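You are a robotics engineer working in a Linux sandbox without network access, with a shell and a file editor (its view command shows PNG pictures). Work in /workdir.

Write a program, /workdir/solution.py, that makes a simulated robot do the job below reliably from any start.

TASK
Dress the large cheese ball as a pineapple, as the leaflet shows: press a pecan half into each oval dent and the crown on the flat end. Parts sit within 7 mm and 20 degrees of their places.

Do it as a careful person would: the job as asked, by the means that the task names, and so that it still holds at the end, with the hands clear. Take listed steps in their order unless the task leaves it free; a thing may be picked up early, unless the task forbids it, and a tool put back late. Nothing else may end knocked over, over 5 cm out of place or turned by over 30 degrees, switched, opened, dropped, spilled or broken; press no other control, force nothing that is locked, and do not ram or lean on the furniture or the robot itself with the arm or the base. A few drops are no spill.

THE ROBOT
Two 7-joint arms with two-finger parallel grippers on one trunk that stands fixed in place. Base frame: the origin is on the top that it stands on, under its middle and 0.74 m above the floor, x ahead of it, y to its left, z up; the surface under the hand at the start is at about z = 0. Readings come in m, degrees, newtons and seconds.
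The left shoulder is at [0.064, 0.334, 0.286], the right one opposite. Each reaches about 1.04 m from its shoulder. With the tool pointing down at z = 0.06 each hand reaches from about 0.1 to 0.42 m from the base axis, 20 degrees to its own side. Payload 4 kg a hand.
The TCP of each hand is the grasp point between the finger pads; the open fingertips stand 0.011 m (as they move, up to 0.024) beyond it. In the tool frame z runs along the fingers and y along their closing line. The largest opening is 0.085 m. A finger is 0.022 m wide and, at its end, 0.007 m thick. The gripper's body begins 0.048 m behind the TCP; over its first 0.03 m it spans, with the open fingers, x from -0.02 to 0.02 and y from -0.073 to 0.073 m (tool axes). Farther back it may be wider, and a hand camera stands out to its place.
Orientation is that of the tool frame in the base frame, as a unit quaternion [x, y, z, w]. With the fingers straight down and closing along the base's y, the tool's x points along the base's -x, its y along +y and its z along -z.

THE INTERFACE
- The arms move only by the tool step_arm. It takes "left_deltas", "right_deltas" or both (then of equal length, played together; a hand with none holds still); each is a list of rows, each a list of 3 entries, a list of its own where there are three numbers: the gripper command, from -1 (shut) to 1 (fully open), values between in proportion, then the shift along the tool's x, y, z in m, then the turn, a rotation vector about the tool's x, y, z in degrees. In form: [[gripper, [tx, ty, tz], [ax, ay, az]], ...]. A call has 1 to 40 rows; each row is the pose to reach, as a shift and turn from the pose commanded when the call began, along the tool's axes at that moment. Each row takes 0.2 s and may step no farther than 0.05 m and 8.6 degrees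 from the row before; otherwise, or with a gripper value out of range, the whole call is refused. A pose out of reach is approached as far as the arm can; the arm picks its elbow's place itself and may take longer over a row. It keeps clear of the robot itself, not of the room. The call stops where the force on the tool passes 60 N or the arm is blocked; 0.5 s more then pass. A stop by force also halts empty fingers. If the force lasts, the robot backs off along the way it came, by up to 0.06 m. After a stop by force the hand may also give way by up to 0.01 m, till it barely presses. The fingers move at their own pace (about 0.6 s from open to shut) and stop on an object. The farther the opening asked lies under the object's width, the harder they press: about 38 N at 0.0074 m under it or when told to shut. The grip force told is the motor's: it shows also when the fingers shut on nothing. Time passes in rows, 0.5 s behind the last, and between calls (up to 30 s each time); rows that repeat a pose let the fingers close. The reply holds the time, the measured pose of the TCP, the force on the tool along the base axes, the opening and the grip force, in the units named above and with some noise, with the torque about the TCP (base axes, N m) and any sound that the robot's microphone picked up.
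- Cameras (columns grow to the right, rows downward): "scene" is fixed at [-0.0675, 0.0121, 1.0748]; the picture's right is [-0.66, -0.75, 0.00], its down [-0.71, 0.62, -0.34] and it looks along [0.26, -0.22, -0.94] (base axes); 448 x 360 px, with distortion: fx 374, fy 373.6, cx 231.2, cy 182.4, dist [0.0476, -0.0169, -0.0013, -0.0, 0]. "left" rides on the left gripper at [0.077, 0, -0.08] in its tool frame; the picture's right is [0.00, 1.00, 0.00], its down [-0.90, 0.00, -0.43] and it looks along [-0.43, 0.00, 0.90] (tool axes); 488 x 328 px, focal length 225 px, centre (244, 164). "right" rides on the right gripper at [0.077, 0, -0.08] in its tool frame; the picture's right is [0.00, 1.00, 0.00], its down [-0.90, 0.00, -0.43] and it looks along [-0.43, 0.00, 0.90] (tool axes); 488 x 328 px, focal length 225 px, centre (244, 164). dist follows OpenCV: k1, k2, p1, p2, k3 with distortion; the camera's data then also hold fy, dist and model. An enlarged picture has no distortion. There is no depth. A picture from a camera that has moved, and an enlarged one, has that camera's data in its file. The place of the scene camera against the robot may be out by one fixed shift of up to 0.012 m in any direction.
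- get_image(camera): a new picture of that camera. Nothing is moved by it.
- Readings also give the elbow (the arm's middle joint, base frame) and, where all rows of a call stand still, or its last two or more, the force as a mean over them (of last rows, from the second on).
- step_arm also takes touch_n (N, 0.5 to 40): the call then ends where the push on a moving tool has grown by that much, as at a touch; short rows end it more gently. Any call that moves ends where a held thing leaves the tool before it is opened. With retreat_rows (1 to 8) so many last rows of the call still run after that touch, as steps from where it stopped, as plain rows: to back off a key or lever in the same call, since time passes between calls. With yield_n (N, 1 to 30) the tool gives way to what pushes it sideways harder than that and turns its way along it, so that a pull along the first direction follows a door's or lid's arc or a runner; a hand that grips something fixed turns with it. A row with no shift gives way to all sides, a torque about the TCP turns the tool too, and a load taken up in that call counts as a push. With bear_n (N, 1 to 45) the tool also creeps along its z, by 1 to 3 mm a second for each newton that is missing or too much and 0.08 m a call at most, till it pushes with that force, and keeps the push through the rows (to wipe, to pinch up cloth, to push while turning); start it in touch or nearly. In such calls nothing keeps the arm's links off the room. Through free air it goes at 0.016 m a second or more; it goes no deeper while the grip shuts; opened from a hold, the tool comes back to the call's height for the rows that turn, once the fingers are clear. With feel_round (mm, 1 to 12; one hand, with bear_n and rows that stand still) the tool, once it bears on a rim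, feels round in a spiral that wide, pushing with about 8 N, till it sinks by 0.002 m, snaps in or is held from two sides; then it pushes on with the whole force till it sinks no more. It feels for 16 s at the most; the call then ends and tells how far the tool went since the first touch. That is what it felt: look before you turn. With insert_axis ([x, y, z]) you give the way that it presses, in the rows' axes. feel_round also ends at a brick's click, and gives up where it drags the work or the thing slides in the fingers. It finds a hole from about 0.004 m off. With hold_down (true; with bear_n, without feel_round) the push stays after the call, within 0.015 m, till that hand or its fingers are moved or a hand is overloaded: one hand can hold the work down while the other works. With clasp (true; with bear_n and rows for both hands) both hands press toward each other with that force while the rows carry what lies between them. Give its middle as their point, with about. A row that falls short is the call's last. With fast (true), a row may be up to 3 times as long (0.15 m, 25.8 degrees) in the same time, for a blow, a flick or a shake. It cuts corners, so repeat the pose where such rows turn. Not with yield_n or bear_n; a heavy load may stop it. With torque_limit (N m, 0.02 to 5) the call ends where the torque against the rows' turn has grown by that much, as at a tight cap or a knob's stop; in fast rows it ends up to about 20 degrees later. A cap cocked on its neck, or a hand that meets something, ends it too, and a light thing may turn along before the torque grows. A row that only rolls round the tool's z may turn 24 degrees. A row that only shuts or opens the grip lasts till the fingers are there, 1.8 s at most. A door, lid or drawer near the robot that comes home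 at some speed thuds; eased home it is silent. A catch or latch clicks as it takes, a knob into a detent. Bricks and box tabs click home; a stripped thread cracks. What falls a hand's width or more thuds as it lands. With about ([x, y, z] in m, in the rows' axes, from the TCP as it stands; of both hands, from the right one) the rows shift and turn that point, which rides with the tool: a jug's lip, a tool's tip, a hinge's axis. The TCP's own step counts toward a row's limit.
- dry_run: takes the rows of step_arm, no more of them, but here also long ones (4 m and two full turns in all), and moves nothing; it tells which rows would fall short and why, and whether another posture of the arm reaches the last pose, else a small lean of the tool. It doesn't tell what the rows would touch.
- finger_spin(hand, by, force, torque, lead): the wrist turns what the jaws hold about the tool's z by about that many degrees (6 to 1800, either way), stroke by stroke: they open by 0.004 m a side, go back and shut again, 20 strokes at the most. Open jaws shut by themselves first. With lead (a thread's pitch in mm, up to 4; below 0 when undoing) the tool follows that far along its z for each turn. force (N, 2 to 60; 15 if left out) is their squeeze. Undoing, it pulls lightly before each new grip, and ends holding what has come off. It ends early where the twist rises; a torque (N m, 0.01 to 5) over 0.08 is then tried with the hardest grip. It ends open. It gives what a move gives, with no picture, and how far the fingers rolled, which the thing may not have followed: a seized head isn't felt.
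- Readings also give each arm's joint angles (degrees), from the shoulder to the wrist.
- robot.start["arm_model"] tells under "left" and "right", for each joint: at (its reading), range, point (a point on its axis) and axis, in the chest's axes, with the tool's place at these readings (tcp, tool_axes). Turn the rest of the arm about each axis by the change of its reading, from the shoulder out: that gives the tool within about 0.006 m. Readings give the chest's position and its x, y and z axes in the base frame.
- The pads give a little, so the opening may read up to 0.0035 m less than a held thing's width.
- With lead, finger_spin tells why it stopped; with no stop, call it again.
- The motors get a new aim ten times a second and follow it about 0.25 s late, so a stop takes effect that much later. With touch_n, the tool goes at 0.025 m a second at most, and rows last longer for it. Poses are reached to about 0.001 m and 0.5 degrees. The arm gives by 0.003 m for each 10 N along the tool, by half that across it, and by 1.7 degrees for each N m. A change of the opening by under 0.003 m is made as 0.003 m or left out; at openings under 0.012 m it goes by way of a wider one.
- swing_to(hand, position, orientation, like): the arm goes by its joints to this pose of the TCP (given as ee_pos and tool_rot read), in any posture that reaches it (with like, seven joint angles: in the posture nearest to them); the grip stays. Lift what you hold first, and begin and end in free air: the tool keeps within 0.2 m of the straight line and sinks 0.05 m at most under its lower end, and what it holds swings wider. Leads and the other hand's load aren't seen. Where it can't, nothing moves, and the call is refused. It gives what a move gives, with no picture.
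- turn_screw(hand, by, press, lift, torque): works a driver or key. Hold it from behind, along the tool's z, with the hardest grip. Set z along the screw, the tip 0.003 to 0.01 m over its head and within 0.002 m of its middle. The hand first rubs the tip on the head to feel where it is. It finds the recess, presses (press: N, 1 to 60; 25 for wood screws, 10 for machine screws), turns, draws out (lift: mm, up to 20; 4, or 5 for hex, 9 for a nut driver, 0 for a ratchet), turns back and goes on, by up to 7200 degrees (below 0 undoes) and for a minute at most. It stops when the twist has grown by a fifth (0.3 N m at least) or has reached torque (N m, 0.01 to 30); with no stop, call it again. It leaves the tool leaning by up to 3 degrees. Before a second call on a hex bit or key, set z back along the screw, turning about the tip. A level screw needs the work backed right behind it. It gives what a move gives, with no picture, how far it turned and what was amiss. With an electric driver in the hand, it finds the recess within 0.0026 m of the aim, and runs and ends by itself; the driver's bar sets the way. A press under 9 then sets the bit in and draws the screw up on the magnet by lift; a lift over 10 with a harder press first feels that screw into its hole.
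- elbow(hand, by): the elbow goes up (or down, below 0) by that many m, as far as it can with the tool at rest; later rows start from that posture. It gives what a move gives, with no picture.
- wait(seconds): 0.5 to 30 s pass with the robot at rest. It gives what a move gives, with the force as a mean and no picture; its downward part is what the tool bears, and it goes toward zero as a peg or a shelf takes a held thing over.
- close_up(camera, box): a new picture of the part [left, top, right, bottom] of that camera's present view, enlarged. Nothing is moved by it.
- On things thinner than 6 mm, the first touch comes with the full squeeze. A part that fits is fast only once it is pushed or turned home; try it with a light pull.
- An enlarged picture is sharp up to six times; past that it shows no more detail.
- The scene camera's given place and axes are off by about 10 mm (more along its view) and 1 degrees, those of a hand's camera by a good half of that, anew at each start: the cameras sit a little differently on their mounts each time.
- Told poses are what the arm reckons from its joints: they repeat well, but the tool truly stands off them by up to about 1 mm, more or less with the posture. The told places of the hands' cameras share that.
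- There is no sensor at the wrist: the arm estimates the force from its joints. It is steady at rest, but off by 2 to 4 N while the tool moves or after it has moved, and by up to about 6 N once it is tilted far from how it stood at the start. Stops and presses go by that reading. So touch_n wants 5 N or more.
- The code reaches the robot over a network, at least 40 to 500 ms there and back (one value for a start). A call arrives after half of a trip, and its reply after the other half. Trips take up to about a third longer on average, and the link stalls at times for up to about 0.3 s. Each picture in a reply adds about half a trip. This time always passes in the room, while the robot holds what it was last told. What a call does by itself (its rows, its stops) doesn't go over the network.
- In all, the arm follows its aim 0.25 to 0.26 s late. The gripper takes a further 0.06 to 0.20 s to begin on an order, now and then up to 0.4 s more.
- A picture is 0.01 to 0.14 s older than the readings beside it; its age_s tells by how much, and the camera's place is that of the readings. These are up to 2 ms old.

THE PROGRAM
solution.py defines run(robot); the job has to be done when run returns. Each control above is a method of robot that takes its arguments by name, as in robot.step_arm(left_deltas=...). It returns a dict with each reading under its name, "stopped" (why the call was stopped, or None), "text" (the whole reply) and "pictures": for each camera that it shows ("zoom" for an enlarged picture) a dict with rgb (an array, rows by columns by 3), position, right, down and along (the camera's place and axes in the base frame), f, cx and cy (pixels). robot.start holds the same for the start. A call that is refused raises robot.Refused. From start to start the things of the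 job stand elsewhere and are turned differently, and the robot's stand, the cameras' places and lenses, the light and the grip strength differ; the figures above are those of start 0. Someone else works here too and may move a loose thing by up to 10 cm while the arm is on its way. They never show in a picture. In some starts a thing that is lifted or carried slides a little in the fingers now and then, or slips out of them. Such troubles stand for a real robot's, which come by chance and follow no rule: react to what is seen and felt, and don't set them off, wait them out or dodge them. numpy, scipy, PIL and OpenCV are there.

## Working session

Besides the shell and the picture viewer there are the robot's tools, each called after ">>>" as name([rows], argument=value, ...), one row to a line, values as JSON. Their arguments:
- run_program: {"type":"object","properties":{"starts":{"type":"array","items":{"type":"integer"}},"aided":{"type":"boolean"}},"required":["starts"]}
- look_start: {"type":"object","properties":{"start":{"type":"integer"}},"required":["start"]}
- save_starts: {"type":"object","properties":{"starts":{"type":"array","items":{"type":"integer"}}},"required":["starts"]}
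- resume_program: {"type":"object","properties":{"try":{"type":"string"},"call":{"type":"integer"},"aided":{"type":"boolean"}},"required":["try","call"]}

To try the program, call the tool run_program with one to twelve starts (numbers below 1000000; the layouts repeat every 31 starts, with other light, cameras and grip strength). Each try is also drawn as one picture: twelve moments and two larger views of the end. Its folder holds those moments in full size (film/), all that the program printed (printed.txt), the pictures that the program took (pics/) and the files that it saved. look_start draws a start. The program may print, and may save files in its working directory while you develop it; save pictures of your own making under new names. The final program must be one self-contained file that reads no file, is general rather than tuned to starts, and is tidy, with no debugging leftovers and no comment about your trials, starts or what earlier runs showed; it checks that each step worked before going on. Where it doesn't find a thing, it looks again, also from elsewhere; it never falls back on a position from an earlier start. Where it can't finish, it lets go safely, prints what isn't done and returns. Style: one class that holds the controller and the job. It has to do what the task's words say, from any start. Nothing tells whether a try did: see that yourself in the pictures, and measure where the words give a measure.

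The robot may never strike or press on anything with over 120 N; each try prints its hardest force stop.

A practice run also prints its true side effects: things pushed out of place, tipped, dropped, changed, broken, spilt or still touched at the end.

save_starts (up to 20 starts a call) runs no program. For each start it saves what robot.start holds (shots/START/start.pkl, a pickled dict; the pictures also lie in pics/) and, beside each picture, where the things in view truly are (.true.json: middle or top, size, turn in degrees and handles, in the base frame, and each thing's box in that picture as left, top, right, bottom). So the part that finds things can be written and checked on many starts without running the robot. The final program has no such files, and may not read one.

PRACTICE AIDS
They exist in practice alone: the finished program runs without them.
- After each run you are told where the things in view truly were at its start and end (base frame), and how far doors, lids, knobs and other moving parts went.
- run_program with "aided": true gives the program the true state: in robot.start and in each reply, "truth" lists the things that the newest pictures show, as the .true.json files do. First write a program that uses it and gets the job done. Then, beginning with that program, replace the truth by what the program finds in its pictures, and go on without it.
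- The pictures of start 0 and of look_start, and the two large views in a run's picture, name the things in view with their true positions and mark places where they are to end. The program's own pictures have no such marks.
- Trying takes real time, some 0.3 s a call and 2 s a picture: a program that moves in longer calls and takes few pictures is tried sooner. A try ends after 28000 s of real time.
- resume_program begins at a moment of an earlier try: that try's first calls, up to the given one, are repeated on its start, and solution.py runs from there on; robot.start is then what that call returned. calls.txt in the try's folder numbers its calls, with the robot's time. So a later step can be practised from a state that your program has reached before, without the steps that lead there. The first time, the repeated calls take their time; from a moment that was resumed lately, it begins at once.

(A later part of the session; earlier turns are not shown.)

```bash
cd /workdir; cat src/10_motion.py
```

```text
    # ------------------------------------------------------------------ geometry

    @staticmethod
    def turn(axes, degrees):
        return Rotation.from_euler(axes, degrees, degrees=True).as_matrix()

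    @staticmethod
    def unit(v):
        return v / np.linalg.norm(v, axis=-1, keepdims=True)

    @staticmethod
    def heading(v):
        return np.degrees(np.arctan2(v[1], v[0]))

    @staticmethod
    def angle(a, b):
        """Degrees between two unit vectors."""
        return np.degrees(np.arccos(np.clip(a @ b, -1, 1)))

    @staticmethod
    def twist(a, b):
        """Degrees between two orientations."""
        return np.degrees(np.arccos(np.clip(((a * b).sum() - 1) / 2, -1, 1)))

    @staticmethod
    def to_segment(points, a, b):
        a, along = np.asarray(a, float), np.subtract(b, a)
        share = np.clip((points - a) @ along / max(along @ along, 1e-12), 0, 1)
        return np.linalg.norm(points - a - share[..., None] * along, axis=-1)

    @staticmethod
    def tip_reach(opening):
        """How far the fingertips stand beyond the TCP at this opening."""
        return 0.0238 - 0.0571 * (1 - np.sqrt(1 - ((opening / 2 - 0.0046) / 0.0571) ** 2))

    @staticmethod
    def backed(pose, distance):
        """The pose drawn back along the fingers."""
        return pose[0] - distance * pose[1][:, 2], pose[1]

    @staticmethod
    def placed(frame, pose):
        """A pose given in this frame, in the frame's own surroundings."""
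        return frame[0] + frame[1] @ pose[0], frame[1] @ pose[1]

    @staticmethod
    def reach(solid, directions):
        """How far a solid reaches from its middle along each of these directions of its own frame."""
        radii, profile = solid
        wide = np.hypot(radii[0] * directions[..., 0], radii[1] * directions[..., 1])
        return (wide[..., None] * profile[:, 1] + directions[..., 2:] * profile[:, 0]).max(-1)

    @staticmethod
    def upright(axis):
        """An orientation with its z along this axis."""
        return Rotation.align_vectors([axis], [UP])[0].as_matrix()

    def leanings(self, degrees, count=8):
        """Orientations whose z leans this far from the vertical, to all sides."""
        return [self.turn("zyz", [-side, degrees, side]) for side in np.arange(count if degrees else 1) * 360 / count]

    def on_ball(self, place):
        """The pose of a dent or of the crown's seat, with z along its outward normal."""
        origin, axes = self.platter
        return origin + axes @ (np.array(place[:3]) / 1000), axes @ self.turn("yx", place[3:])

    # ------------------------------------------------------------------ kinematics

    def read_chain(self, hand):
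        model, chest = self.robot.start["arm_model"][hand], np.array(self.robot.start["chest position"])
        axis = self.unit(np.array(model["axis"]))
        skew = np.array([np.cross(np.eye(3), a) for a in axis])
        limits = np.radians(model["range"])
        limits[1, 0], limits[2] = -0.6, (-2.1, 2.1)  # the elbow stays up and in front, where swings keep to their plan
        limits[5, 0] = 0  # the wrist bends one way only, since a swing may not pass its straight position
        return {"at": np.radians(model["at"]), "limits": limits, "axis": axis,
                "skew": skew, "skew2": skew @ skew, "point": np.array(model["point"]) + chest,
                "tcp": np.array(model["tcp"]) + chest,
                "tool": Rotation.from_matrix(np.array(model["tool_axes"]).T).as_matrix()}

    def forward(self, hand, q):
        """TCP, tool axes, joint points and joint axes for each row of joint angles."""
        chain, q = self.chain[hand], np.atleast_2d(q)
        change = (q - chain["at"])[..., None, None]
        turns = np.eye(3) + np.sin(change) * chain["skew"] + (1 - np.cos(change)) * chain["skew2"]
        rot, shift = np.broadcast_to(np.eye(3), (len(q), 3, 3)), np.zeros((len(q), 3))
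        points, axes = np.empty((len(q), 7, 3)), np.empty((len(q), 7, 3))
        for i in range(7):
            points[:, i] = rot @ chain["point"][i] + shift
            axes[:, i] = rot @ chain["axis"][i]
            rot = rot @ turns[:, i]
            shift = points[:, i] - rot @ chain["point"][i]
        return rot @ chain["tcp"] + shift, rot @ chain["tool"], points, axes

    def inverse(self, hand, pose, q, steps):
        """Damped least squares from each row of q; also tells which rows reach the pose."""
        q = np.array(q, ndmin=2)
        for _ in range(steps):
            tcp, tool, points, axes = self.forward(hand, q)
            twist = Rotation.from_matrix(pose[1] @ tool.transpose(0, 2, 1)).as_rotvec()
            error = np.c_[pose[0] - tcp, 0.3 * twist]
            if np.abs(error).max() < 1e-4:
                break
            jac = np.concatenate([np.cross(axes, tcp[:, None] - points), 0.3 * axes], 2)
            gram = jac.transpose(0, 2, 1) @ jac + 1e-4 * np.eye(6)
            step = (jac @ np.linalg.solve(gram, error[..., None]))[..., 0]
            q += step * np.minimum(1, 0.4 / (np.abs(step).max(1) + 1e-9))[:, None]
        return q, np.linalg.norm(error, axis=1) < 1e-3

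    def seeds(self, hand, pose):
        """Rough postures for a pose: the elbow swung about the shoulder-wrist line, the shoulder bent either way."""
        chain = self.chain[hand]
        shoulder, wrist = chain["point"][1], pose[0] - 0.309 * pose[1][:, 2]
        span = np.linalg.norm(wrist - shoulder)
        if not 0.22 < span < 0.733:
            return np.empty((0, 7))
        line = (wrist - shoulder) / span
        along = (0.421 ** 2 - 0.314 ** 2 + span ** 2) / (2 * span)
        side = self.unit(np.cross(line, UP + [1e-3, 0, 0]))
        swivel = np.radians(np.arange(-88, 89, 11))[:, None]
        elbow = shoulder + along * line + np.sqrt(0.421 ** 2 - along ** 2) * (
            np.cos(swivel) * np.cross(side, line) + np.sin(swivel) * side)
        upper, fore = self.unit(elbow - shoulder), self.unit(wrist - elbow)
        upper, fore = np.tile(upper, (2, 1)), np.tile(fore, (2, 1))
        fingers = np.broadcast_to(pose[1][:, 2], upper.shape)
        q = np.zeros((len(upper), 7))
        links = (np.broadcast_to(UP, upper.shape), upper, fore, fingers)
        for k, sign in enumerate((np.repeat([[1], [-1]], len(swivel), 0), 1, 1)):
            axes = self.forward(hand, q)[3]
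            q[:, 2 * k] = self.angle_about(axes[:, 2 * k + 1], sign * np.cross(links[k], links[k + 1]), axes[:, 2 * k])
            axes = self.forward(hand, q)[3]
            q[:, 2 * k + 1] = self.angle_about(links[k], links[k + 1], axes[:, 2 * k + 1])
        _, tool, _, axes = self.forward(hand, q)
        q[:, 6] = self.angle_about(tool[:, :, 0], np.broadcast_to(pose[1][:, 0], upper.shape), axes[:, 6])
        return q

    @staticmethod
    def angle_about(a, b, axis):
        """Radians that turn a onto b about the axis, row by row."""
        flat = (a * b).sum(1) - (a * axis).sum(1) * (b * axis).sum(1)
        return np.arctan2((np.cross(a, b) * axis).sum(1), flat)

    def joint_room(self, hand, q):
        """Degrees to the nearest joint limit or, roughly, to a singular posture."""
        limits, (tcp, _, points, axes) = self.chain[hand]["limits"], self.forward(hand, q)
        jac = np.concatenate([np.cross(axes, tcp[:, None] - points), 0.3 * axes], 2)
        weakest = np.sqrt(np.abs(np.linalg.eigvalsh(jac.transpose(0, 2, 1) @ jac)[:, 0]))
        return np.minimum(np.degrees(np.minimum(q - limits[:, 0], limits[:, 1] - q)).min(-1), 400 * (weakest - 0.035))

    # ------------------------------------------------------------------ clearance

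    def body(self, hand, q, opening):
        """The arm as spheres: 8 for the fingers and their load, then hand, wrist, forearm, elbow and upper arm."""
        tcp, tool, points, axes = self.forward(hand, q)
        half, tip = opening / 2, self.tip_reach(opening)
        fingers = [[0, s * y, z, r] for y, z, r in ((half + 0.002, tip - 0.011, 0.012),
                                                    (half + 0.008, tip - 0.036, 0.015),
                                                    (half + 0.018, tip - 0.062, 0.022)) for s in (1, -1)]
        load = [[0, 0, tip - 0.005, 0.005]] * 2
        if self.held and self.held["hand"] == hand and self.held["solid"] is CROWN:
            load = [[0, 0, 0, 0.035], [*(-0.045 * self.held["grip"]["pose"][1][2]), 0.02]]
        local = np.r_[fingers, load, HAND_SPHERES]
        centres = [tcp[:, None] + local[:, :3] @ tool.transpose(0, 2, 1)]
        radii = list(local[:, 3])
        for joint, inner, width, count, radius in ((5, 3, 0.018, 5, 0.044), (3, 1, 0.030, 7, 0.050)):
            centres.append(points[:, joint, None] + np.array([[width], [-width]]) * axes[:, joint, None])
            share = np.arange(1, count + 1)[:, None] / (count + 1)
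            centres.append(points[:, joint, None] + share * (points[:, inner] - points[:, joint])[:, None])
            radii += [radius] * (count + 2)
        return np.concatenate(centres, 1), np.array(radii)

    def to_leaflet(self, points):
        """A lower bound of the distance to the leaflet with its stand."""
        back, across, height = np.moveaxis((points - self.leaflet[0]) @ self.leaflet[1], -1, 0)
        face = height * np.sin(LEAFLET_LEAN) - back * np.cos(LEAFLET_LEAN)
        slope = height * np.cos(LEAFLET_LEAN) + back * np.sin(LEAFLET_LEAN)
        beyond = np.where(face > 0, slope - LEAFLET_LENGTH, height - LEAFLET_LENGTH * np.cos(LEAFLET_LEAN))
        gaps = np.stack([face, beyond, np.abs(across) - LEAFLET_WIDTH / 2])
        return np.linalg.norm(np.maximum(gaps, 0), axis=0) + np.minimum(gaps.max(0), 0)

    def to_platter_rim(self, points):
        """Roughly the distance in plan to the platter's outline, negative inside."""
        local = ((points - self.platter[0]) @ self.platter[1])[..., :2]
        scale = (np.abs(local / PLATTER_RADII) ** 2.4).sum(-1) ** (1 / 2.4) + 1e-9
        return np.linalg.norm(local, axis=-1) * (1 - 1 / scale)

    def to_ball(self, points, swell=0.0):
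        """Roughly the distance to the ball, made larger all round by swell."""
        radii = BALL_RADII + swell
        local = ((points - self.platter[0]) @ self.platter[1] - BALL_CENTRE) / radii
        scale = np.linalg.norm(local, axis=-1) + 1e-9
        return scale * (scale - 1) / (np.linalg.norm(local / radii, axis=-1) + 1e-9)

    def to_low_things(self, points):
        """Distance to the table with what may lie on it, to the platter, to the dressed ball and to the crown."""
        cell = np.clip(((points - GRID[0, 0])[..., :2] / CELL).astype(int), 0, np.array(self.bare.shape) - 1)
        table = points[..., 2] - BOARD_HEIGHT * (self.bare[cell[..., 0], cell[..., 1]] < 0.03)
        platter = np.maximum(self.to_platter_rim(points), points[..., 2] - 0.016)
        return np.min([table, platter, self.to_ball(points, 0.007), self.to_crown(points)], 0)

    def to_crown(self, points):
        if self.crown is None:
            return np.ones(points.shape[:-1])
        return self.to_segment(points, self.crown[0], self.backed(self.crown, 0.04)[0]) - 0.031

    def to_fixtures(self, points):
        """Distance to the leaflet, the walls and the mast."""
        plan = ((points - self.leaflet[0]) @ self.leaflet[1])[..., :2]
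        askew = 0.05 * np.abs(plan[..., 1]) * (plan[..., 0] > 0)
        found = [self.to_leaflet(points), np.minimum(plan - FREE_ROOM[0], FREE_ROOM[1] - plan).min(-1) - askew]
        found += [self.to_segment(points, a, b) - radius for a, b, radius in MAST]
        return np.min(found, 0)

    def to_column(self, hand, points):
        shoulder = self.chain[hand]["point"][1]
        foot = np.r_[self.chain[hand]["point"][0, :2], 0.0]
        return np.minimum(self.to_segment(points, foot, foot + 0.25 * UP) - 0.052,
                          np.linalg.norm(points - shoulder, axis=-1) - 0.072)

    def clearance(self, hand, q, opening, working=False, beside=None):
        """The least gap around the arm. Working fingers may come close to the work.

        beside is the posture of the other arm; without it only that arm's column counts.
        """
        centres, radii = self.body(hand, q, opening)
        work = self.to_low_things(centres)
        if working:
            work[:, :8] = 1.0
        gap = np.minimum(np.minimum(work, self.to_fixtures(centres)), self.to_column(OTHER[hand], centres))
        gap[:, :-7] = np.minimum(gap[:, :-7], self.to_column(hand, centres[:, :-7]))
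        folded = np.linalg.norm(centres[:, :21, None] - centres[:, None, -9:], axis=-1) - radii[-9:]
        gap[:, :21] = np.minimum(gap[:, :21], folded.min(-1))
        if beside is not None:
            others, sizes = self.body(OTHER[hand], beside, self.opening[OTHER[hand]])
            gap = np.minimum(gap, (np.linalg.norm(centres[:, :, None] - others, axis=-1) - sizes).min(-1) - 0.012)
        return (gap - radii).min(1)

    # ------------------------------------------------------------------ planning

    def joints(self, hand):
        return np.radians(self.state[hand + "_joint angles"])

    @staticmethod
    def between(start, end, step=0.04, degrees=8.0):
        """Evenly spaced poses on the straight way from start to end."""
        twist = Rotation.from_matrix(start[1].T @ end[1]).as_rotvec()
        count = int(np.ceil(max(np.linalg.norm(end[0] - start[0]) / step,
                                np.degrees(np.linalg.norm(twist)) / degrees, 1e-6)))
        return [(start[0] + share * (end[0] - start[0]), start[1] @ Rotation.from_rotvec(share * twist).as_matrix())
                for share in np.arange(1, count + 1) / count]

    def follow(self, hand, q, poses, opening, beside=None):
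        """Track straight moves through the poses from each posture; gives the least gap and joint room."""
        gap, room = np.ones(len(q)), np.full(len(q), 180.0)
        for start, end in zip(poses, poses[1:]):
            for pose in self.between(start, end, 0.035, 14.0):
                moved, reached = self.inverse(hand, pose, q, 5)
                smooth = reached & (np.abs(moved - q).max(1) < 0.6)
                q = moved
                gap = np.minimum(gap, self.clearance(hand, q, opening, True, beside))
                room = np.minimum(room, np.where(smooth, self.joint_room(hand, q), -1))
        return gap, room

    def plan(self, hand, poses, opening=None, start=None):
        """The best posture at poses[0] from which straight moves lead through the rest.

        Gives a dict with the hand, the poses, the posture and its cost, or None.
        """
        opening = self.opening[hand] if opening is None else opening
        start = self.joints(hand) if start is None else start
        seeds = self.seeds(hand, poses[0])
        if not len(seeds):
            return None
        seeds = seeds[self.joint_room(hand, seeds) > 0]
        q, reached = self.inverse(hand, poses[0], np.r_[[start], seeds], 12)
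        q = q[reached & (self.joint_room(hand, q) > 9)]
        if len(q):
            gap = self.clearance(hand, q, opening)
            q, gap = q[gap > 0.008], gap[gap > 0.008]
        if not len(q):
            return None
        later_gap, room = self.follow(hand, q, poses, opening)
        gap, room = np.minimum(gap, later_gap), np.minimum(room, self.joint_room(hand, q))
        change = np.abs(q - start) * [1, 1, 1, 1, 0.8, 0.8, 0.6]
        cost = (change.max(1) + 0.2 * change.sum(1) + 4 * (0.71 - self.forward(hand, q)[2][:, 3, 2])
                + 100 * np.maximum(0, 0.02 - gap) + 0.15 * np.maximum(0, 16 - room) + 0.7 * (q[:, 1] < 0)
                + 3 * self.refusals_near(q, 0.25))
        cost[(gap < 0.004) | (room < 5)] = np.inf
        best = cost.argmin()
        if np.isinf(cost[best]):
            return None
        return {"hand": hand, "poses": poses, "q": q[best], "cost": cost[best], "gap": gap[best]}

    def refusals_near(self, q, radians):
        return (np.abs(q[:, None] - np.reshape(self.refused, (-1, 7))).max(-1) < radians).sum(1)

    @staticmethod
    def cheapest(plans):
        return min((plan for plan in plans if plan), key=lambda plan: plan["cost"], default=None)

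    def route(self, hand, goal):
        """Joint waypoints from the present posture to the goal (RRT-connect with shortcuts), or None."""
        start, beside, opening = self.joints(hand), self.joints(OTHER[hand]), self.opening[hand]
        ends = np.array([start, goal])
        end_gaps, end_rooms = self.clearance(hand, ends, opening, beside=beside), self.joint_room(hand, ends)
        highest = max(-0.35, self.forward(hand, ends)[1][:, 2, 2].max() + 0.1)  # the fingers keep pointing down

        def free_part(a, b):
            q = np.linspace(a, b, int(np.abs(b - a).max() / 0.035) + 2)
            away = np.abs(q[:, None] - ends).max(-1)
            gap = np.minimum(0.028, (end_gaps - 0.002 + 0.05 * away).min(1))
            room = np.minimum(3, (end_rooms - 4 + 5 * away).min(1))
            blocked = np.flatnonzero((self.clearance(hand, q, opening, beside=beside) < gap)
                                     | (self.joint_room(hand, q) < room) | (self.forward(hand, q)[1][:, 2, 2] > highest)
                                     | (self.refusals_near(q, 0.12) > 0) & (away.min(1) > 0.2))
            return (b, True) if not len(blocked) else (q[max(blocked[0] - 2, 0)], False)

        if free_part(start, goal)[1]:
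            return [goal]
        limits = self.chain[hand]["limits"] + [0.2, -0.2]
        trees = [[(start, None)], [(goal, None)]]
        for attempt in range(1500):
            spread = 0.25 + attempt / 300
            target = start + self.random.uniform() * (goal - start) + self.random.normal(0, spread, 7)
            target = np.clip(target, limits[:, 0], limits[:, 1])
            for tree in trees if attempt % 2 else trees[::-1]:
                nearest = min(tree, key=lambda node: np.abs(node[0] - target).sum())
                target, joined = free_part(nearest[0], target)
                tree.append((target, nearest))
            if joined:
                break
        else:
            return None
        halves = [[], []]
        for half, tree in zip(halves, trees):
            node = tree[-1]
            while node:
                half.append(node[0])
                node = node[1]
        path = halves[0][::-1] + halves[1][1:]
        path = [a + share * (b - a) for a, b in zip(path, path[1:]) for share in (0, 1 / 3, 2 / 3)] + [goal]
        waypoints, here = [], 0
        while here < len(path) - 1:
            here = next(k for k in range(len(path) - 1, here, -1)
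                        if k == here + 1 or free_part(path[here], path[k])[1])
            waypoints.append(path[here])
        return waypoints

    def hops(self, hand, a, b):
        """Split a joint move into hops in which the tool stays near a straight line."""
        tcp = self.forward(hand, np.linspace(a, b, 12))[0]
        sag = min(tcp[0, 2], tcp[-1, 2]) - tcp[:, 2].min()
        if np.abs(b - a).max() < 1.6 and sag < 0.025 and self.to_segment(tcp, tcp[0], tcp[-1]).max() < 0.1:
            return [b]
        return self.hops(hand, a, (a + b) / 2) + self.hops(hand, (a + b) / 2, b)

    # ------------------------------------------------------------------ moving

    def pose(self, hand):
        return (np.array(self.state[hand + "_ee_pos"]),
                Rotation.from_quat(self.state[hand + "_tool_rot"]).as_matrix())

    def swing(self, hand, pose, q):
        try:
            self.state = self.robot.swing_to(hand=hand, position=pose[0].tolist(), like=np.degrees(q).tolist(),
                                             orientation=Rotation.from_matrix(pose[1]).as_quat().tolist())
        except self.robot.Refused as refusal:
            self.refused += [q, (q + self.joints(hand)) / 2]
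            raise Setback(f"swing refused: {refusal}") from refusal
        self.aim[hand] = pose
        self.check_arrival(hand, 0.004)
        if np.abs(self.joints(hand) - q).max() > 0.6:
            raise Setback(f"the {hand} arm took another posture")

    def is_holding(self, hand):
        return self.state[hand + "_grip_width"] > self.opening[hand] + 0.0009 or self.state[hand + "_grip_force"] > 1.5

    def check_arrival(self, hand, within):
        position, axes = self.pose(hand)
        if self.held and not self.is_holding(self.held["hand"]):
            self.held, self.dropped, self.aim[hand] = None, self.pose(self.active)[0] * [1, 1, 0], (position, axes)
            self.map_ground(self.dropped, 0.2, UNSEEN)
            raise Setback("it slipped out of the fingers")
        if self.held and self.state["stopped"]:
            self.held["tries"] = 0  # it may have slid in the fingers
        off = np.linalg.norm(position - self.aim[hand][0])
        if self.state["stopped"] or off > within or self.twist(axes, self.aim[hand][1]) > 3.5:
            self.aim[hand] = position, axes
            raise Setback(f"the {hand} hand did not arrive: {self.state['stopped'] or 'it fell short'}")

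    def go(self, plan):
        """Bring the arm to the first pose of a plan, with the other arm out of its way."""
        hand, goal = plan["hand"], plan["q"]
        gap = self.least_gap(plan, self.joints(OTHER[hand]))
        if self.active == OTHER[hand] or gap < 0.025 and gap < self.least_gap(plan) - 0.004:
            self.park(OTHER[hand], plan)
        self.active = hand
        waypoints = self.route(hand, goal)
        if waypoints is None:
            self.park(OTHER[hand], plan)
            waypoints = self.route(hand, goal)
        self.travel(hand, waypoints, plan["poses"][0])

    def travel(self, hand, waypoints, pose):
        if waypoints is None:
            raise Setback(f"no free way for the {hand} arm")
        path = [self.joints(hand)] + waypoints
        hops = [q for a, b in zip(path, path[1:]) for q in self.hops(hand, a, b)]
        for q in hops[:-1]:
            tcp, tool = self.forward(hand, q)[:2]
            self.swing(hand, (tcp[0], tool[0]), q)
        self.swing(hand, pose, hops[-1])

    def least_gap(self, plan, beside=None):
        """The least gap all through a plan, with the other arm in the posture beside."""
        hand, q, opening = plan["hand"], plan["q"][None], self.opening[plan["hand"]]
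        return min(self.clearance(hand, q, opening, True, beside)[0],
                   self.follow(hand, q, plan["poses"], opening, beside)[0][0])

    def park(self, hand, wanted=None):
        """Fold the arm up beside its column, where it leaves room for the other arm's plan."""
        side, shoulder = (1 if hand == "left" else -1), self.chain[hand]["point"][1]
        plans = []
        for (bearing, penalty), radius in product(PARKING.items(), (0.28, 0.44)):
            outward = self.turn("z", side * bearing)
            position = shoulder + outward @ [radius, 0, 0.07]
            plan = self.cheapest(self.plan(hand, [(position, outward @ self.turn("z", roll) @ DOWN)])
                                 for roll in (0, 90, -90, 180))
            if plan and plan["gap"] > 0.015:
                gap = self.least_gap(wanted, plan["q"]) if wanted else 1
                if gap > 0.003:
                    tight = max(0, 0.025 - gap) + max(0, 0.03 - plan["gap"])
                    plans.append(dict(plan, cost=plan["cost"] + penalty + 15 * radius + 1000 * tight))
        for plan in sorted(plans, key=lambda plan: plan["cost"]):
            waypoints = self.route(hand, plan["q"])
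            if waypoints:
                return self.travel(hand, waypoints, plan["poses"][0])
        raise Setback(f"nowhere to park the {hand} arm")

    def glide(self, hand, *poses, opening=None, step=0.03, rest=1, within=0.003, **options):
        """Move straight through the poses, then rest for some rows; without poses only the fingers move."""
        if opening is not None:
            self.opening[hand] = opening
        start = self.aim[hand]
        path = [p for a, b in zip((start,) + poses, poses) for p in self.between(a, b, step)]
        path += [poses[-1] if poses else start] * rest
        command = 2 * self.opening[hand] / FULL_OPENING - 1
        for first in range(0, len(path), 40):
            origin, axes = self.aim[hand]
            part = path[first:first + 40]
            rows = [[command, (axes.T @ (position - origin)).tolist(),
                     Rotation.from_matrix(axes.T @ tool).as_rotvec(degrees=True).tolist()] for position, tool in part]
            try:
                self.state = self.robot.step_arm(**{hand + "_deltas": rows}, **options)
            except self.robot.Refused as refusal:
                raise Setback(f"move refused: {refusal}") from refusal
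            self.aim[hand] = part[-1]
            self.check_arrival(hand, within)

    def set_opening(self, hand, opening):
        if abs(opening - self.opening[hand]) > 1e-4:
            self.glide(hand, opening=opening, rest=4, within=0.012)
        return self.state[hand + "_grip_width"]

    def grasp(self, hand, grip):
        """Close the fingers no harder than needed: a hard grip squashes a pecan, and jolts the ball in pressing."""
        for opening in grip["width"] - grip["squeeze"] - 0.0009 * np.arange(5):
            if self.opening[hand] < opening + 0.0035:
                self.set_opening(hand, opening + 0.0055)
            if self.set_opening(hand, opening) > opening + 0.0012 and self.state[hand + "_grip_force"] > 4.2:
                return
        raise Setback("the fingers closed on nothing")

    def feel_to(self, hand, pose):
        """Move slowly to the pose; tells whether the hand got there without meeting anything."""
        held = self.held
        try:
            self.glide(hand, pose, touch_n=10)
        except Setback:
            if held is not self.held:
                raise
            return False
        return True

    def press(self, hand, pose, normal, heights, force, lag=0.006):
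        """Step down through these heights over the pose till the push has grown by force or the hand lags behind.

        Gives the height at which that happened, or None. High up it takes a clearer push, since the reading wanders.
        """
        pushes = []
        for height in heights:
            self.glide(hand, (pose[0] + height * normal, pose[1]), rest=3, within=0.012)
            pushes.append(normal @ self.state[hand + "_contact_force"])
            reached = (self.pose(hand)[0] - pose[0]) @ normal
            if pushes[-1] - np.median(pushes) > force + 1500 * max(0, height - 0.0015) or reached > height + lag:
                return reached
        return None

    def withdraw(self, hand, *poses):
        """Back away from the work through the poses, also where such a move is stopped once."""
        for pose in poses:
            try:
                self.glide(hand, pose, within=0.012)
            except Setback:
                self.glide(hand, pose, within=0.012)
```

```bash
cd /workdir; cat src/30_pecans.py src/40_handling.py
```

```text
    # ------------------------------------------------------------------ measuring pecans and the crown

    def scale(self, view, point):
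        """Pixels for each mm at this point."""
        return view["focal"][0] / max((point - self.eye(view)[0]) @ view["axes"][:, 2], 0.05) / 1000

    @staticmethod
    def disc(radius):
        return cv2.getStructuringElement(cv2.MORPH_ELLIPSE, (2 * int(radius) + 1,) * 2)

    def smoothed(self, mask, gaps, spikes):
        """The mask without its holes, and with gaps and spikes of up to these radii (in pixels) taken off."""
        mask = binary_fill_holes(cv2.morphologyEx(mask.astype(np.uint8), cv2.MORPH_CLOSE, self.disc(gaps)))
        return cv2.morphologyEx(mask.astype(np.uint8), cv2.MORPH_OPEN, self.disc(spikes))

    @staticmethod
    def outlines(mask):
        return [outline[:, 0] for outline in cv2.findContours(mask, cv2.RETR_EXTERNAL, cv2.CHAIN_APPROX_NONE)[0]]

    def nut_mask(self, view, per_mm):
        """The nut-coloured patches, those of touching pecans cut apart at their waist."""
        mask = self.smoothed(view["kinds"] == NUT, 0.8 * per_mm, 2.5 * per_mm)
        for outline in self.outlines(mask):
            hull = cv2.convexHull(outline)
            if cv2.contourArea(hull) > 600 * per_mm ** 2:
                depth = np.array([cv2.pointPolygonTest(hull, point, True) for point in outline.astype(float)])
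                first = depth.argmax()
                steps = np.abs(np.arange(len(outline)) - first)
                far = np.minimum(steps, len(outline) - steps) > 40 * per_mm
                if far.any() and depth[first] > 2 * per_mm:
                    second = np.where(far, np.linalg.norm(outline - outline[first], axis=1), np.inf).argmin()
                    cv2.line(mask, outline[first].tolist(), outline[second].tolist(), 0, 2)
        return mask

    def sight(self, view, solid, near, within):
        """What an enlarged view tells of the pecan or the crown nearest to a point, or None.

        Gives the eye, the ray to its middle, the planes through the eye that touch its outline, whether it is grooved,
        and how far to which side of its middle a yellowish stem shows.
        """
        per_mm, size = self.scale(view, near), np.array(view["kinds"].shape[::-1])
        if solid is PECAN:
            mask, least, most = self.nut_mask(view, per_mm), 130, 750
        else:
            mask, least, most = self.smoothed(view["kinds"] == GREEN, per_mm, 5 * per_mm), 900, 4500
        outlines = [outline for outline in self.outlines(mask) if least < cv2.contourArea(outline) / per_mm ** 2 < most
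                    and outline.min() > 0 and (outline < size - 1).all()]
        offsets = [np.linalg.norm(outline.mean(0) - self.project(view, near)) / per_mm / 1000 for outline in outlines]
        if not outlines or min(offsets) > within:
            return None
        hull = cv2.convexHull(outlines[np.argmin(offsets)])[:, 0]
        outward = self.oval(1, 36)[:, :2]
        along = outward[:, ::-1] * [-1, 1]
        touch = outward * ((hull @ outward.T).max(0) + 0.3)[:, None] + along * (along @ hull.mean(0))[:, None]
        planes = self.unit(np.cross(self.rays(view, touch + 20 * along), self.rays(view, touch - 20 * along)))
        inside = cv2.fillConvexPoly(np.zeros(size[::-1], np.uint8), hull, 1)
        inner = cv2.erode(inside, np.ones((int(5 * per_mm),) * 2)) > 0
        light = cv2.GaussianBlur(view["light"], (0, 0), 0.4 * per_mm) * inside
        hollows = cv2.morphologyEx(light, cv2.MORPH_BLACKHAT, self.disc(2.5 * per_mm))
        middle = np.argwhere(inner)[:, ::-1].mean(0)
        yellow = np.argwhere(inner & (view["red"] > -0.32) & (view["blue"] < -0.2) & (light > 3.4))[:, ::-1]
        stem = view["axes"][:, :2] @ (yellow - middle).sum(0) / max(len(yellow), 150 * per_mm ** 2) / per_mm / 1000
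        return {"eye": self.eye(view)[0], "ray": self.rays(view, middle), "planes": planes,
                "grooved": np.percentile(hollows[inner], 80) > 0.085, "stem": stem}

    def fit_solid(self, solid, sightings, first, floor=None, flat=False):
        """The pose near the first at which the solid touches the planes of all sightings, and the misfit in mm.

        With a floor (a pose) the solid rests on its xy plane, and with flat it does so without leaning.
        """
        planes = np.array([sighting["planes"] for sighting in sightings])
        eyes = np.array([[sighting["eye"]] for sighting in sightings])

        def moved(x):
            return first[0] + x[:3] / 1000, first[1] @ Rotation.from_rotvec(x[3:] / 10).as_matrix()

        def misfit(x):
            position, axes = moved(x)
            gaps = ((position - eyes) * planes).sum(-1) + self.reach(solid, planes @ axes)
            gaps = (gaps - 0.8 * gaps.mean(1, keepdims=True)).ravel()  # an outline may be a little wide or narrow
            if floor is not None:
                normal = floor[1][:, 2]
                sunk = (position - floor[0]) @ normal - self.reach(solid, -normal @ axes)
                gaps = np.r_[gaps, [sunk] * 20, np.repeat(0.03 * flat * (normal @ axes)[:2], 20)]
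            return np.r_[1000 * gaps, 0.02 * x]

        result = least_squares(misfit, np.zeros(6), loss="soft_l1", f_scale=0.5 if solid is PECAN else 2, max_nfev=30)
        return moved(result.x), np.sqrt(np.mean(result.fun[:planes[..., 0].size] ** 2))

    def crossing(self, sightings):
        """The point nearest to all rays."""
        across = [np.eye(3) - np.outer(sighting["ray"], sighting["ray"]) for sighting in sightings]
        return np.linalg.solve(sum(across), sum(part @ sighting["eye"] for part, sighting in zip(across, sightings)))

    def outward(self, point):
        """The way straight out of the ball at this point."""
        origin, axes = self.platter
        return self.unit(axes @ (((point - origin) @ axes - BALL_CENTRE) / BALL_RADII ** 2))

    def lies_on_ball(self, point):
        return point[2] > 0.03 and self.to_ball(point) < 0.012

    def floors_under(self, point):
        """The poses of what a thing at this point may rest on: a dent, or else table, board or platter."""
        if self.lies_on_ball(point):
            return [dent for dent in map(self.on_ball, DENTS) if np.linalg.norm(dent[0] - point) < 0.018]
        if -0.019 < self.to_platter_rim(point) < 0.006:
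            return []
        around = self.ground[np.linalg.norm((GRID - point)[..., :2], axis=-1) < 0.035]
        on_wood = (around == WOOD).sum() > 3 * np.isin(around, (WHITE, BLUE)).sum() + 5
        return [(level * UP, np.eye(3)) for level in ((0,) if on_wood else (0, BOARD_HEIGHT))]

    def fit_thing(self, solid, sightings):
        """The pose of a pecan or the crown from two or more sightings, whether it rests flat, and the misfit."""
        if solid is PECAN:
            firsts = [(self.crossing(sightings), leaning @ self.turn("z", yaw) @ side) for side in (np.eye(3), FLIP)
                      for yaw in (0, 60, 120) for leaning in self.leanings(0) + self.leanings(45, 4)]
        else:
            firsts = [(self.crossing(sightings) + 0.015 * leaning[:, 2], leaning)
                      for leaning in self.leanings(0) + self.leanings(78)]

        def fit(first, floor=None, flat=False):
            pose, misfit = self.fit_solid(solid, sightings, first, floor, flat)
            facing = np.array([-sighting["ray"] @ pose[1][:, 2] for sighting in sightings])
            grooved = np.array([sighting["grooved"] for sighting in sightings])
            if solid is PECAN:
                wrong_side = np.where(grooved, facing < 0, facing > 0.5).sum()
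            else:
                wrong_side = sum(sighting["stem"] @ pose[1][:, 2] > 0.005 for sighting in sightings)
            flat = flat and abs(pose[1][:, 2] @ floor[1][:, 2]) > 0.98
            odd = 0 if flat else 0.35 if floor else 0.55
            sunk = max(0, self.reach(solid, -UP @ pose[1]) - pose[0][2]) * (solid is PECAN)
            return {"solid": solid, "pose": pose, "flat": flat, "misfit": misfit, "sightings": sightings,
                    "doubt": misfit / self.good_fit(solid) + 0.6 * wrong_side + odd + 200 * sunk}

        fits = [min(map(fit, firsts), key=lambda thing: thing["doubt"])]
        place, axes = fits[0]["pose"]
        for floor in self.floors_under(place):
            level = floor[1] @ self.turn("z", self.heading(axes[:, 0] @ floor[1]))
            fits.append(fit((place, level), floor, True))
            if solid is PECAN:
                fits += [fit((place, level @ FLIP), floor, True), fit((place, axes), floor)]
        return min(fits, key=lambda thing: thing["doubt"])

    @staticmethod
    def good_fit(solid):
        """The misfit in mm that is usual for a true pose."""
        return 0.5 if solid is PECAN else 2.5

    def inspect(self, solid, near):
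        """Look at the pecan or the crown near this point from several sides; gives its fit with the views."""
        distance, radius, lean = (0.19, 0.036, 40) if solid is PECAN else (0.24, 0.075, 56)
        normal = self.unit(UP + 0.6 * self.outward(near) * (self.to_ball(near) < 0.03))
        sightings, views, earlier, thing = [], [], [], None
        for _ in range(5):
            hand = self.look_at(near, distance, self.hands, earlier, normal=normal, lean=lean)
            if not hand:
                break
            earlier.append(self.aim[hand][1])
            if not sightings:
                views.append(self.photo(hand))
                self.take_note(views[-1])
                places = self.pecans if solid is PECAN else (self.crown or ())[:1]
                nearest = min(places, key=lambda place: np.linalg.norm(place - near), default=UP)
                if np.linalg.norm(nearest - near) > 0.04:
                    raise Setback("it is not where it was seen")
                near = nearest
            views.append(self.photo(hand, near, radius))
            sighting = self.sight(views[-1], solid, near, (0.4 if sightings else 0.6) * radius)
            if not sighting:
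                continue
            sightings.append(sighting)
            near = sighting["eye"] + sighting["ray"] * (near[2] - sighting["eye"][2]) / sighting["ray"][2]
            if len(sightings) > 1:
                thing = self.fit_thing(solid, sightings)
                near = thing["pose"][0]
                if thing["doubt"] < 0.9 and thing["flat"] or len(sightings) == 3:
                    break
        if thing is None or thing["misfit"] > 2.4 * self.good_fit(solid):
            raise Setback("its shape is not seen clearly")
        return dict(thing, views=views)

    # ------------------------------------------------------------------ taking and putting down

    def pecan_grip(self, yaw, pitch=0, slide=0.0, gap=0.006, side=np.eye(3), lift=0.0):
        """A grip on a pecan: the fingers turned by yaw from across it, leaning by pitch, slid sideways and lifted.

        Gives the tool's pose in the pecan's frame, and over the spot on which the pecan is put down again.
        """
        width = 2 * self.reach(PECAN, self.turn("z", yaw)[:, 1])
        axes, lower = self.turn("y", pitch) @ DOWN, np.copysign(1, pitch)
        corner = [lower * np.interp(abs(pitch), (0, 15, 30, 45, 65), (11, 4.5, 1.5, 0, -2)) / 1000 + slide, 0,
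                  (0.0016 if pitch else TIP_LIFT) + lift - 0.0045]
        tcp = corner + lower * 0.011 * axes[:, 0] - self.tip_reach(width) * axes[:, 2]
        pose = self.placed((np.zeros(3), self.turn("z", yaw)), (tcp, axes))
        cost = (np.interp(abs((yaw + 90) % 180 - 90), (0, 20, 40, 90), (0, 1, 3, 1.5)) + abs(pitch) / 15
                + 200 * abs(slide) + 300 * (0.006 - gap) + 400 * abs(lift))
        return {"pose": self.placed((np.zeros(3), side), pose), "rest": (pose[0] + 0.0055 * UP, pose[1]),
                "width": width, "squeeze": FIRM, "gap": gap, "cost": cost}

    def plain_grips(self, leaning, gaps=(0.006,)):
        """The grips in which a pecan can be pressed into a dent, the fingers turned about their ends by leaning."""
        ends, grips = (TIP_LIFT - 0.0045) * UP, []
        raised = ends + np.abs(leaning[2, :2]) @ [0.0055, 0.0045] * UP
        for yaw, gap in product((0, 180), gaps):
            grip = self.pecan_grip(0, gap=gap)
            tcp, axes = self.placed((raised, self.turn("z", yaw) @ leaning), (grip["pose"][0] - ends, grip["pose"][1]))
            grips.append(dict(grip, pose=(tcp, axes), rest=(tcp + 0.0055 * UP, axes), leaning=leaning))
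        return grips

    def shifting_grips(self, pose):
        """Grips on a pecan that lies anyhow, with the fingertips as low as its surroundings allow."""
        place, turned = pose
        level = self.upright(self.outward(place) if self.lies_on_ball(place) else UP)
        level = level @ self.turn("z", self.heading(turned[:, 0] @ level))
        skin = np.concatenate([self.oval(np.multiply(PECAN[0], share), 48) + z * UP for z, share in PECAN[1]])
        skin, up, grips = skin @ turned.T, level[:, 2], []
        bottom = (skin @ up).min()
        for yaw, pitch, gap in product(range(0, 180, 10), PITCHES, (0.006, 0.003)):
            bearing = level @ self.turn("z", yaw)
            axes = bearing @ self.turn("y", pitch) @ DOWN
            across = skin @ axes[:, 1]
            flanks = skin[across > across.max() - 0.0007], skin[across < across.min() + 0.0007]
            skew = self.angle(self.unit(flanks[0].mean(0) - flanks[1].mean(0)), axes[:, 1])
            width, reach = np.ptp(across), self.tip_reach(np.ptp(across))
            middle = (across.max() - width / 2) * axes[:, 1] - reach * axes[:, 2]
            closed, opened = (self.finger_room((middle, axes), width, room) for room in (0, gap))
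            least = bottom + np.interp(abs(pitch), (0, 12), (TIP_LIFT, 0.0016)) - (closed @ up).min()
            for slide in np.arange(-6, 7)[:, None] * 0.0015 * bearing[:, 0]:
                points = place + slide + np.r_[closed, opened]
                tcp = middle + slide + max(least, (self.lowest(points) - points[:, 2]).max() + 1e-5) * up
                on_pads = [(flank - tcp) @ axes for flank in flanks]
                hold = min(np.minimum(0.011 - np.abs(p[:, 0]), 2 * (reach - p[:, 2])).max() for p in on_pads)
                cost = (50 * (width - 0.018) + skew / 10 + abs(pitch) / 20 + 300 * (0.006 - gap)
                        + 500 * max(0, 0.006 - hold) + 50 * np.linalg.norm(slide))
                for tool in (axes, axes @ self.turn("z", 180)) if hold > 0.002 else ():
                    grips.append({"pose": (tcp @ turned, turned.T @ tool), "width": width, "squeeze": FIRM,
                                  "rest": (tcp @ level + (0.001 - bottom) * UP, level.T @ tool), "gap": gap,
                                  "cost": cost})
        return grips

    def flipping_grips(self):
        """Taken from low on one side and let go from low on the other, a pecan tips over onto its base."""
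        rest = np.array([-0.02, 0, 0.027]), self.turn("y", -50) @ DOWN
        return [dict(self.pecan_grip(yaw, 65, side=FLIP), rest=rest) for yaw in (0, 180)]

    def edge_grips(self, pose):
        """A pecan that stands on its edge is taken by its ends and let go leaning, so that it falls onto its base."""
        way, grips = np.sign(pose[1][2, 1]), []
        for yaw, slide, gap, lift in product((90, 270), (0, 0.007, -0.007), (0.006, 0.003), (-0.004, 0)):
            grip = self.pecan_grip(yaw, 0, slide, gap, self.turn("x", -90 * way), lift)
            leaning = (0.014 + abs(slide)) * UP, self.turn("x", 35 * way)
            grips.append(dict(grip, rest=self.placed(leaning, grip["pose"])))
        return [grip for grip in grips if grip["rest"][1][2, 0] > 0]  # with the camera on the upper side

    def crown_grip(self, roll, slant, side):
        """The tool's pose in the crown's frame, with the fingertips just past the middle of the tuft."""
        return self.backed((np.zeros(3), self.turn("zyz", [roll, slant, side]) @ DOWN), 0.007)

    def crown_grips(self, pose):
        """Grips on the crown's tuft, the fingers slanted to its axis and closing about level.

        Where the slant allows it, the crown is put down standing.
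        """
        grips = []
        for slant, cost in SLANTS.items():
            resting = (0.059 * UP, np.eye(3)) if slant <= 60 else ((TUFT_RADIUS + 0.003) * UP, pose[1])
            for side in range(0, 360, 30 if pose[1][2, 2] > 0.9 else 10):
                for roll in (0, 180):
                    grip = self.crown_grip(roll, slant, side)
                    closing, pointing = (pose[1] @ grip[1])[2, 1:]
                    if abs(closing) < 0.1 and pointing < -0.45:
                        grips.append({"pose": grip, "rest": self.placed(resting, grip), "width": 2 * TUFT_RADIUS,
                                      "squeeze": FIRM, "gap": 0.012, "cost": cost, "slant": slant, "roll": roll})
        return grips

    def finger_room(self, tool, width, gap):
        """Points all through the room that the ends of the fingers need to close on a thing of this width."""
        half = width / 2 + gap
        local = np.stack(np.meshgrid(np.linspace(-0.011, 0.011, 5), np.outer([1, -1], [half, half + 0.007]),
                                     self.tip_reach(width) - np.array([0, 0.005, 0.012, 0.025])), -1)
        return (tool[0] + local.reshape(-1, 1, 3) @ tool[1].T + self.oval(min(0.4 * gap, 0.003), 6)).reshape(-1, 3)

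    def lowest(self, points):
        """How low the fingers may go at these points, over the table or the platter with its raised rim."""
        return np.interp(self.to_platter_rim(points), *PLATTER_PROFILE)

    def over_platter(self, points):
        return (points[:, 2] > self.lowest(points)).all()

    def fingers_fit(self, tool, grip, thing):
        """Whether the views show that all the room which the fingers need round the thing is empty."""
        place, points = thing["pose"][0], self.finger_room(tool, grip["width"], grip["gap"])
        margin = -0.004 if self.lies_on_ball(place) else 0.003
        closed = self.finger_room(tool, grip["width"], 0)
        if not self.over_platter(np.r_[points, closed]) or self.to_ball(points).min() < margin:
            return False
        if thing["solid"] is CROWN:
            return True
        knuckles = np.array(list(product((-0.02, 0.02), np.linspace(-1, 1, 5) * (grip["width"] / 2 + 0.015), [-0.02])))
        if self.to_ball(tool[0] + knuckles @ tool[1].T, 0.007).min() < 0.003:  # they would brush the seated pecans
            return False
        empty, raised = points[:, 2] > place[2] + 0.018, points[:, 2] > BOARD_HEIGHT + 0.0008
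        for view in thing["views"]:
            kinds = self.sample(view, view["kinds"], points)
            empty |= np.isin(kinds, (WOOD, CHEESE)) | raised & ~np.isin(kinds, (UNSEEN, NUT))
        return empty.all() and self.to_crown(points).min() > -0.002

    def way_to(self, tool, solid=PECAN):
        """From hovering over a grip down into it."""
        size = 1 if solid is PECAN else 1.4
        return [(self.backed(tool, 0.035 * size)[0] + 0.03 * size * UP, tool[1]), self.backed(tool, 0.02 * size), tool]

    def taking_plan(self, thing, grips):
        """The best plan to take the thing by one of the grips; a grip may name its hand and what it costs later on."""
        plans = []
        for grip in sorted(grips, key=lambda grip: grip["cost"]):
            if plans and grip["cost"] > plans[0]["grip"]["cost"] + 1.1:
                break
            tool = self.placed(thing["pose"], grip["pose"])
            if "views" in thing and not self.fingers_fit(tool, grip, thing):
                continue
            for hand in [grip["hand"]] if "hand" in grip else self.hands:
                plan = self.plan(hand, self.way_to(tool, thing["solid"]), grip["width"] + 2 * grip["gap"])
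                if plan:
                    cost = plan["cost"] + 2 * grip["cost"] + grip.get("later", 0) + 1.5 * (hand != self.active)
                    plans.append(dict(plan, grip=grip, cost=cost))
        return self.cheapest(plans)

    def confirm(self, hand, thing):
        """Make sure from hovering that the thing still lies there; gives its pose, measured more closely."""
        place, axes = thing["pose"]
        if thing["solid"] is PECAN:
            sighting = self.sight(self.photo(hand, place, 0.028), PECAN, place, 0.014)
            if sighting and np.linalg.norm(np.cross(sighting["ray"], place - sighting["eye"])) < 0.003:
                closer, turned = self.fit_thing(PECAN, thing["sightings"] + [sighting])["pose"]
                turned = turned @ self.turn("z", 180 * (turned[:, 0] @ axes[:, 0] < 0))
                return (closer, turned) if self.twist(turned, axes) < 12 else (place, axes)
        view = self.photo(hand)
        if thing["solid"] is CROWN and self.crown_shows(view) > 0.7:
            return place, axes
        self.take_note(view)
        raise Setback("it is not under the hand")

    def take(self, plan, thing, for_ball=False):
        """Hover, make sure that the thing still lies there, close the fingers on it and lift it."""
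        hand, grip, solid = plan["hand"], plan["grip"], thing["solid"]
        self.set_opening(hand, grip["width"] + 2 * grip["gap"] - SPLAY)
        self.go(plan)
        pose = self.confirm(hand, thing)
        hover, above, tool = self.way_to(self.placed(pose, grip["pose"]), solid)
        self.glide(hand, above)
        if not self.feel_to(hand, tool):
            raise Setback("the fingers met something")
        self.grasp(hand, grip)
        self.held = {"hand": hand, "grip": grip, "solid": solid, "tries": 3 * for_ball}
        if solid is PECAN:
            self.forget_pecan(pose[0])
        else:
            self.crown = None
        self.glide(hand, above, hover, within=0.006)

    def holds(self, solid):
        """Whether the hand holds such a thing, ready for the ball; any other is put down."""
        if self.held and (self.held["solid"] is not solid or not self.held["tries"]):
            self.put_down()
        if self.held:
            self.held["tries"] -= 1
        return bool(self.held)

    def putting_plan(self, room, usable):
        """A plan to put the held thing down where there is this much room and the spot is usable, or None."""
        hand, grip = self.held["hand"], self.held["grip"]
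        for place in self.bare_spots(room)[:60]:
            plans = []
            for spot in [(place, self.turn("z", yaw)) for yaw in range(0, 360, 45)]:
                poses = self.way_to(self.placed(spot, grip["rest"]), self.held["solid"])
                plan = self.plan(hand, poses, grip["width"] + 0.012)
                if plan:
                    plans.append(dict(plan, spot=spot))
            for plan in sorted(plans, key=lambda plan: plan["cost"]):
                if usable(plan["spot"]):
                    return plan
        return None

    def put_down(self, usable=lambda spot: True):
        """Lay the held thing on a bare spot, one that is usable if there is any."""
        hand, grip, solid = self.held["hand"], self.held["grip"], self.held["solid"]
        plan = (self.putting_plan(0.065, usable) or self.putting_plan(0.04, usable)
                or self.putting_plan(0.03, lambda spot: True))
        if not plan:
            self.look_further()
            raise Setback("there is no bare spot within reach")
        (hover, above, tool), place = plan["poses"], plan["spot"][0]
        self.tried.append(place)
        self.go(plan)
        self.glide(hand, above)
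        self.feel_to(hand, tool)
        self.tried.pop()
        self.held = None
        self.map_ground(place, 0.015, ELSE)
        if solid is PECAN:
            self.pecans.append(place + 0.006 * UP)
        else:
            self.crown = place + 0.06 * UP, np.eye(3)
        self.set_opening(hand, grip["width"] + (0.006 if solid is PECAN else 0.02))
        self.withdraw(hand, above, hover)
```

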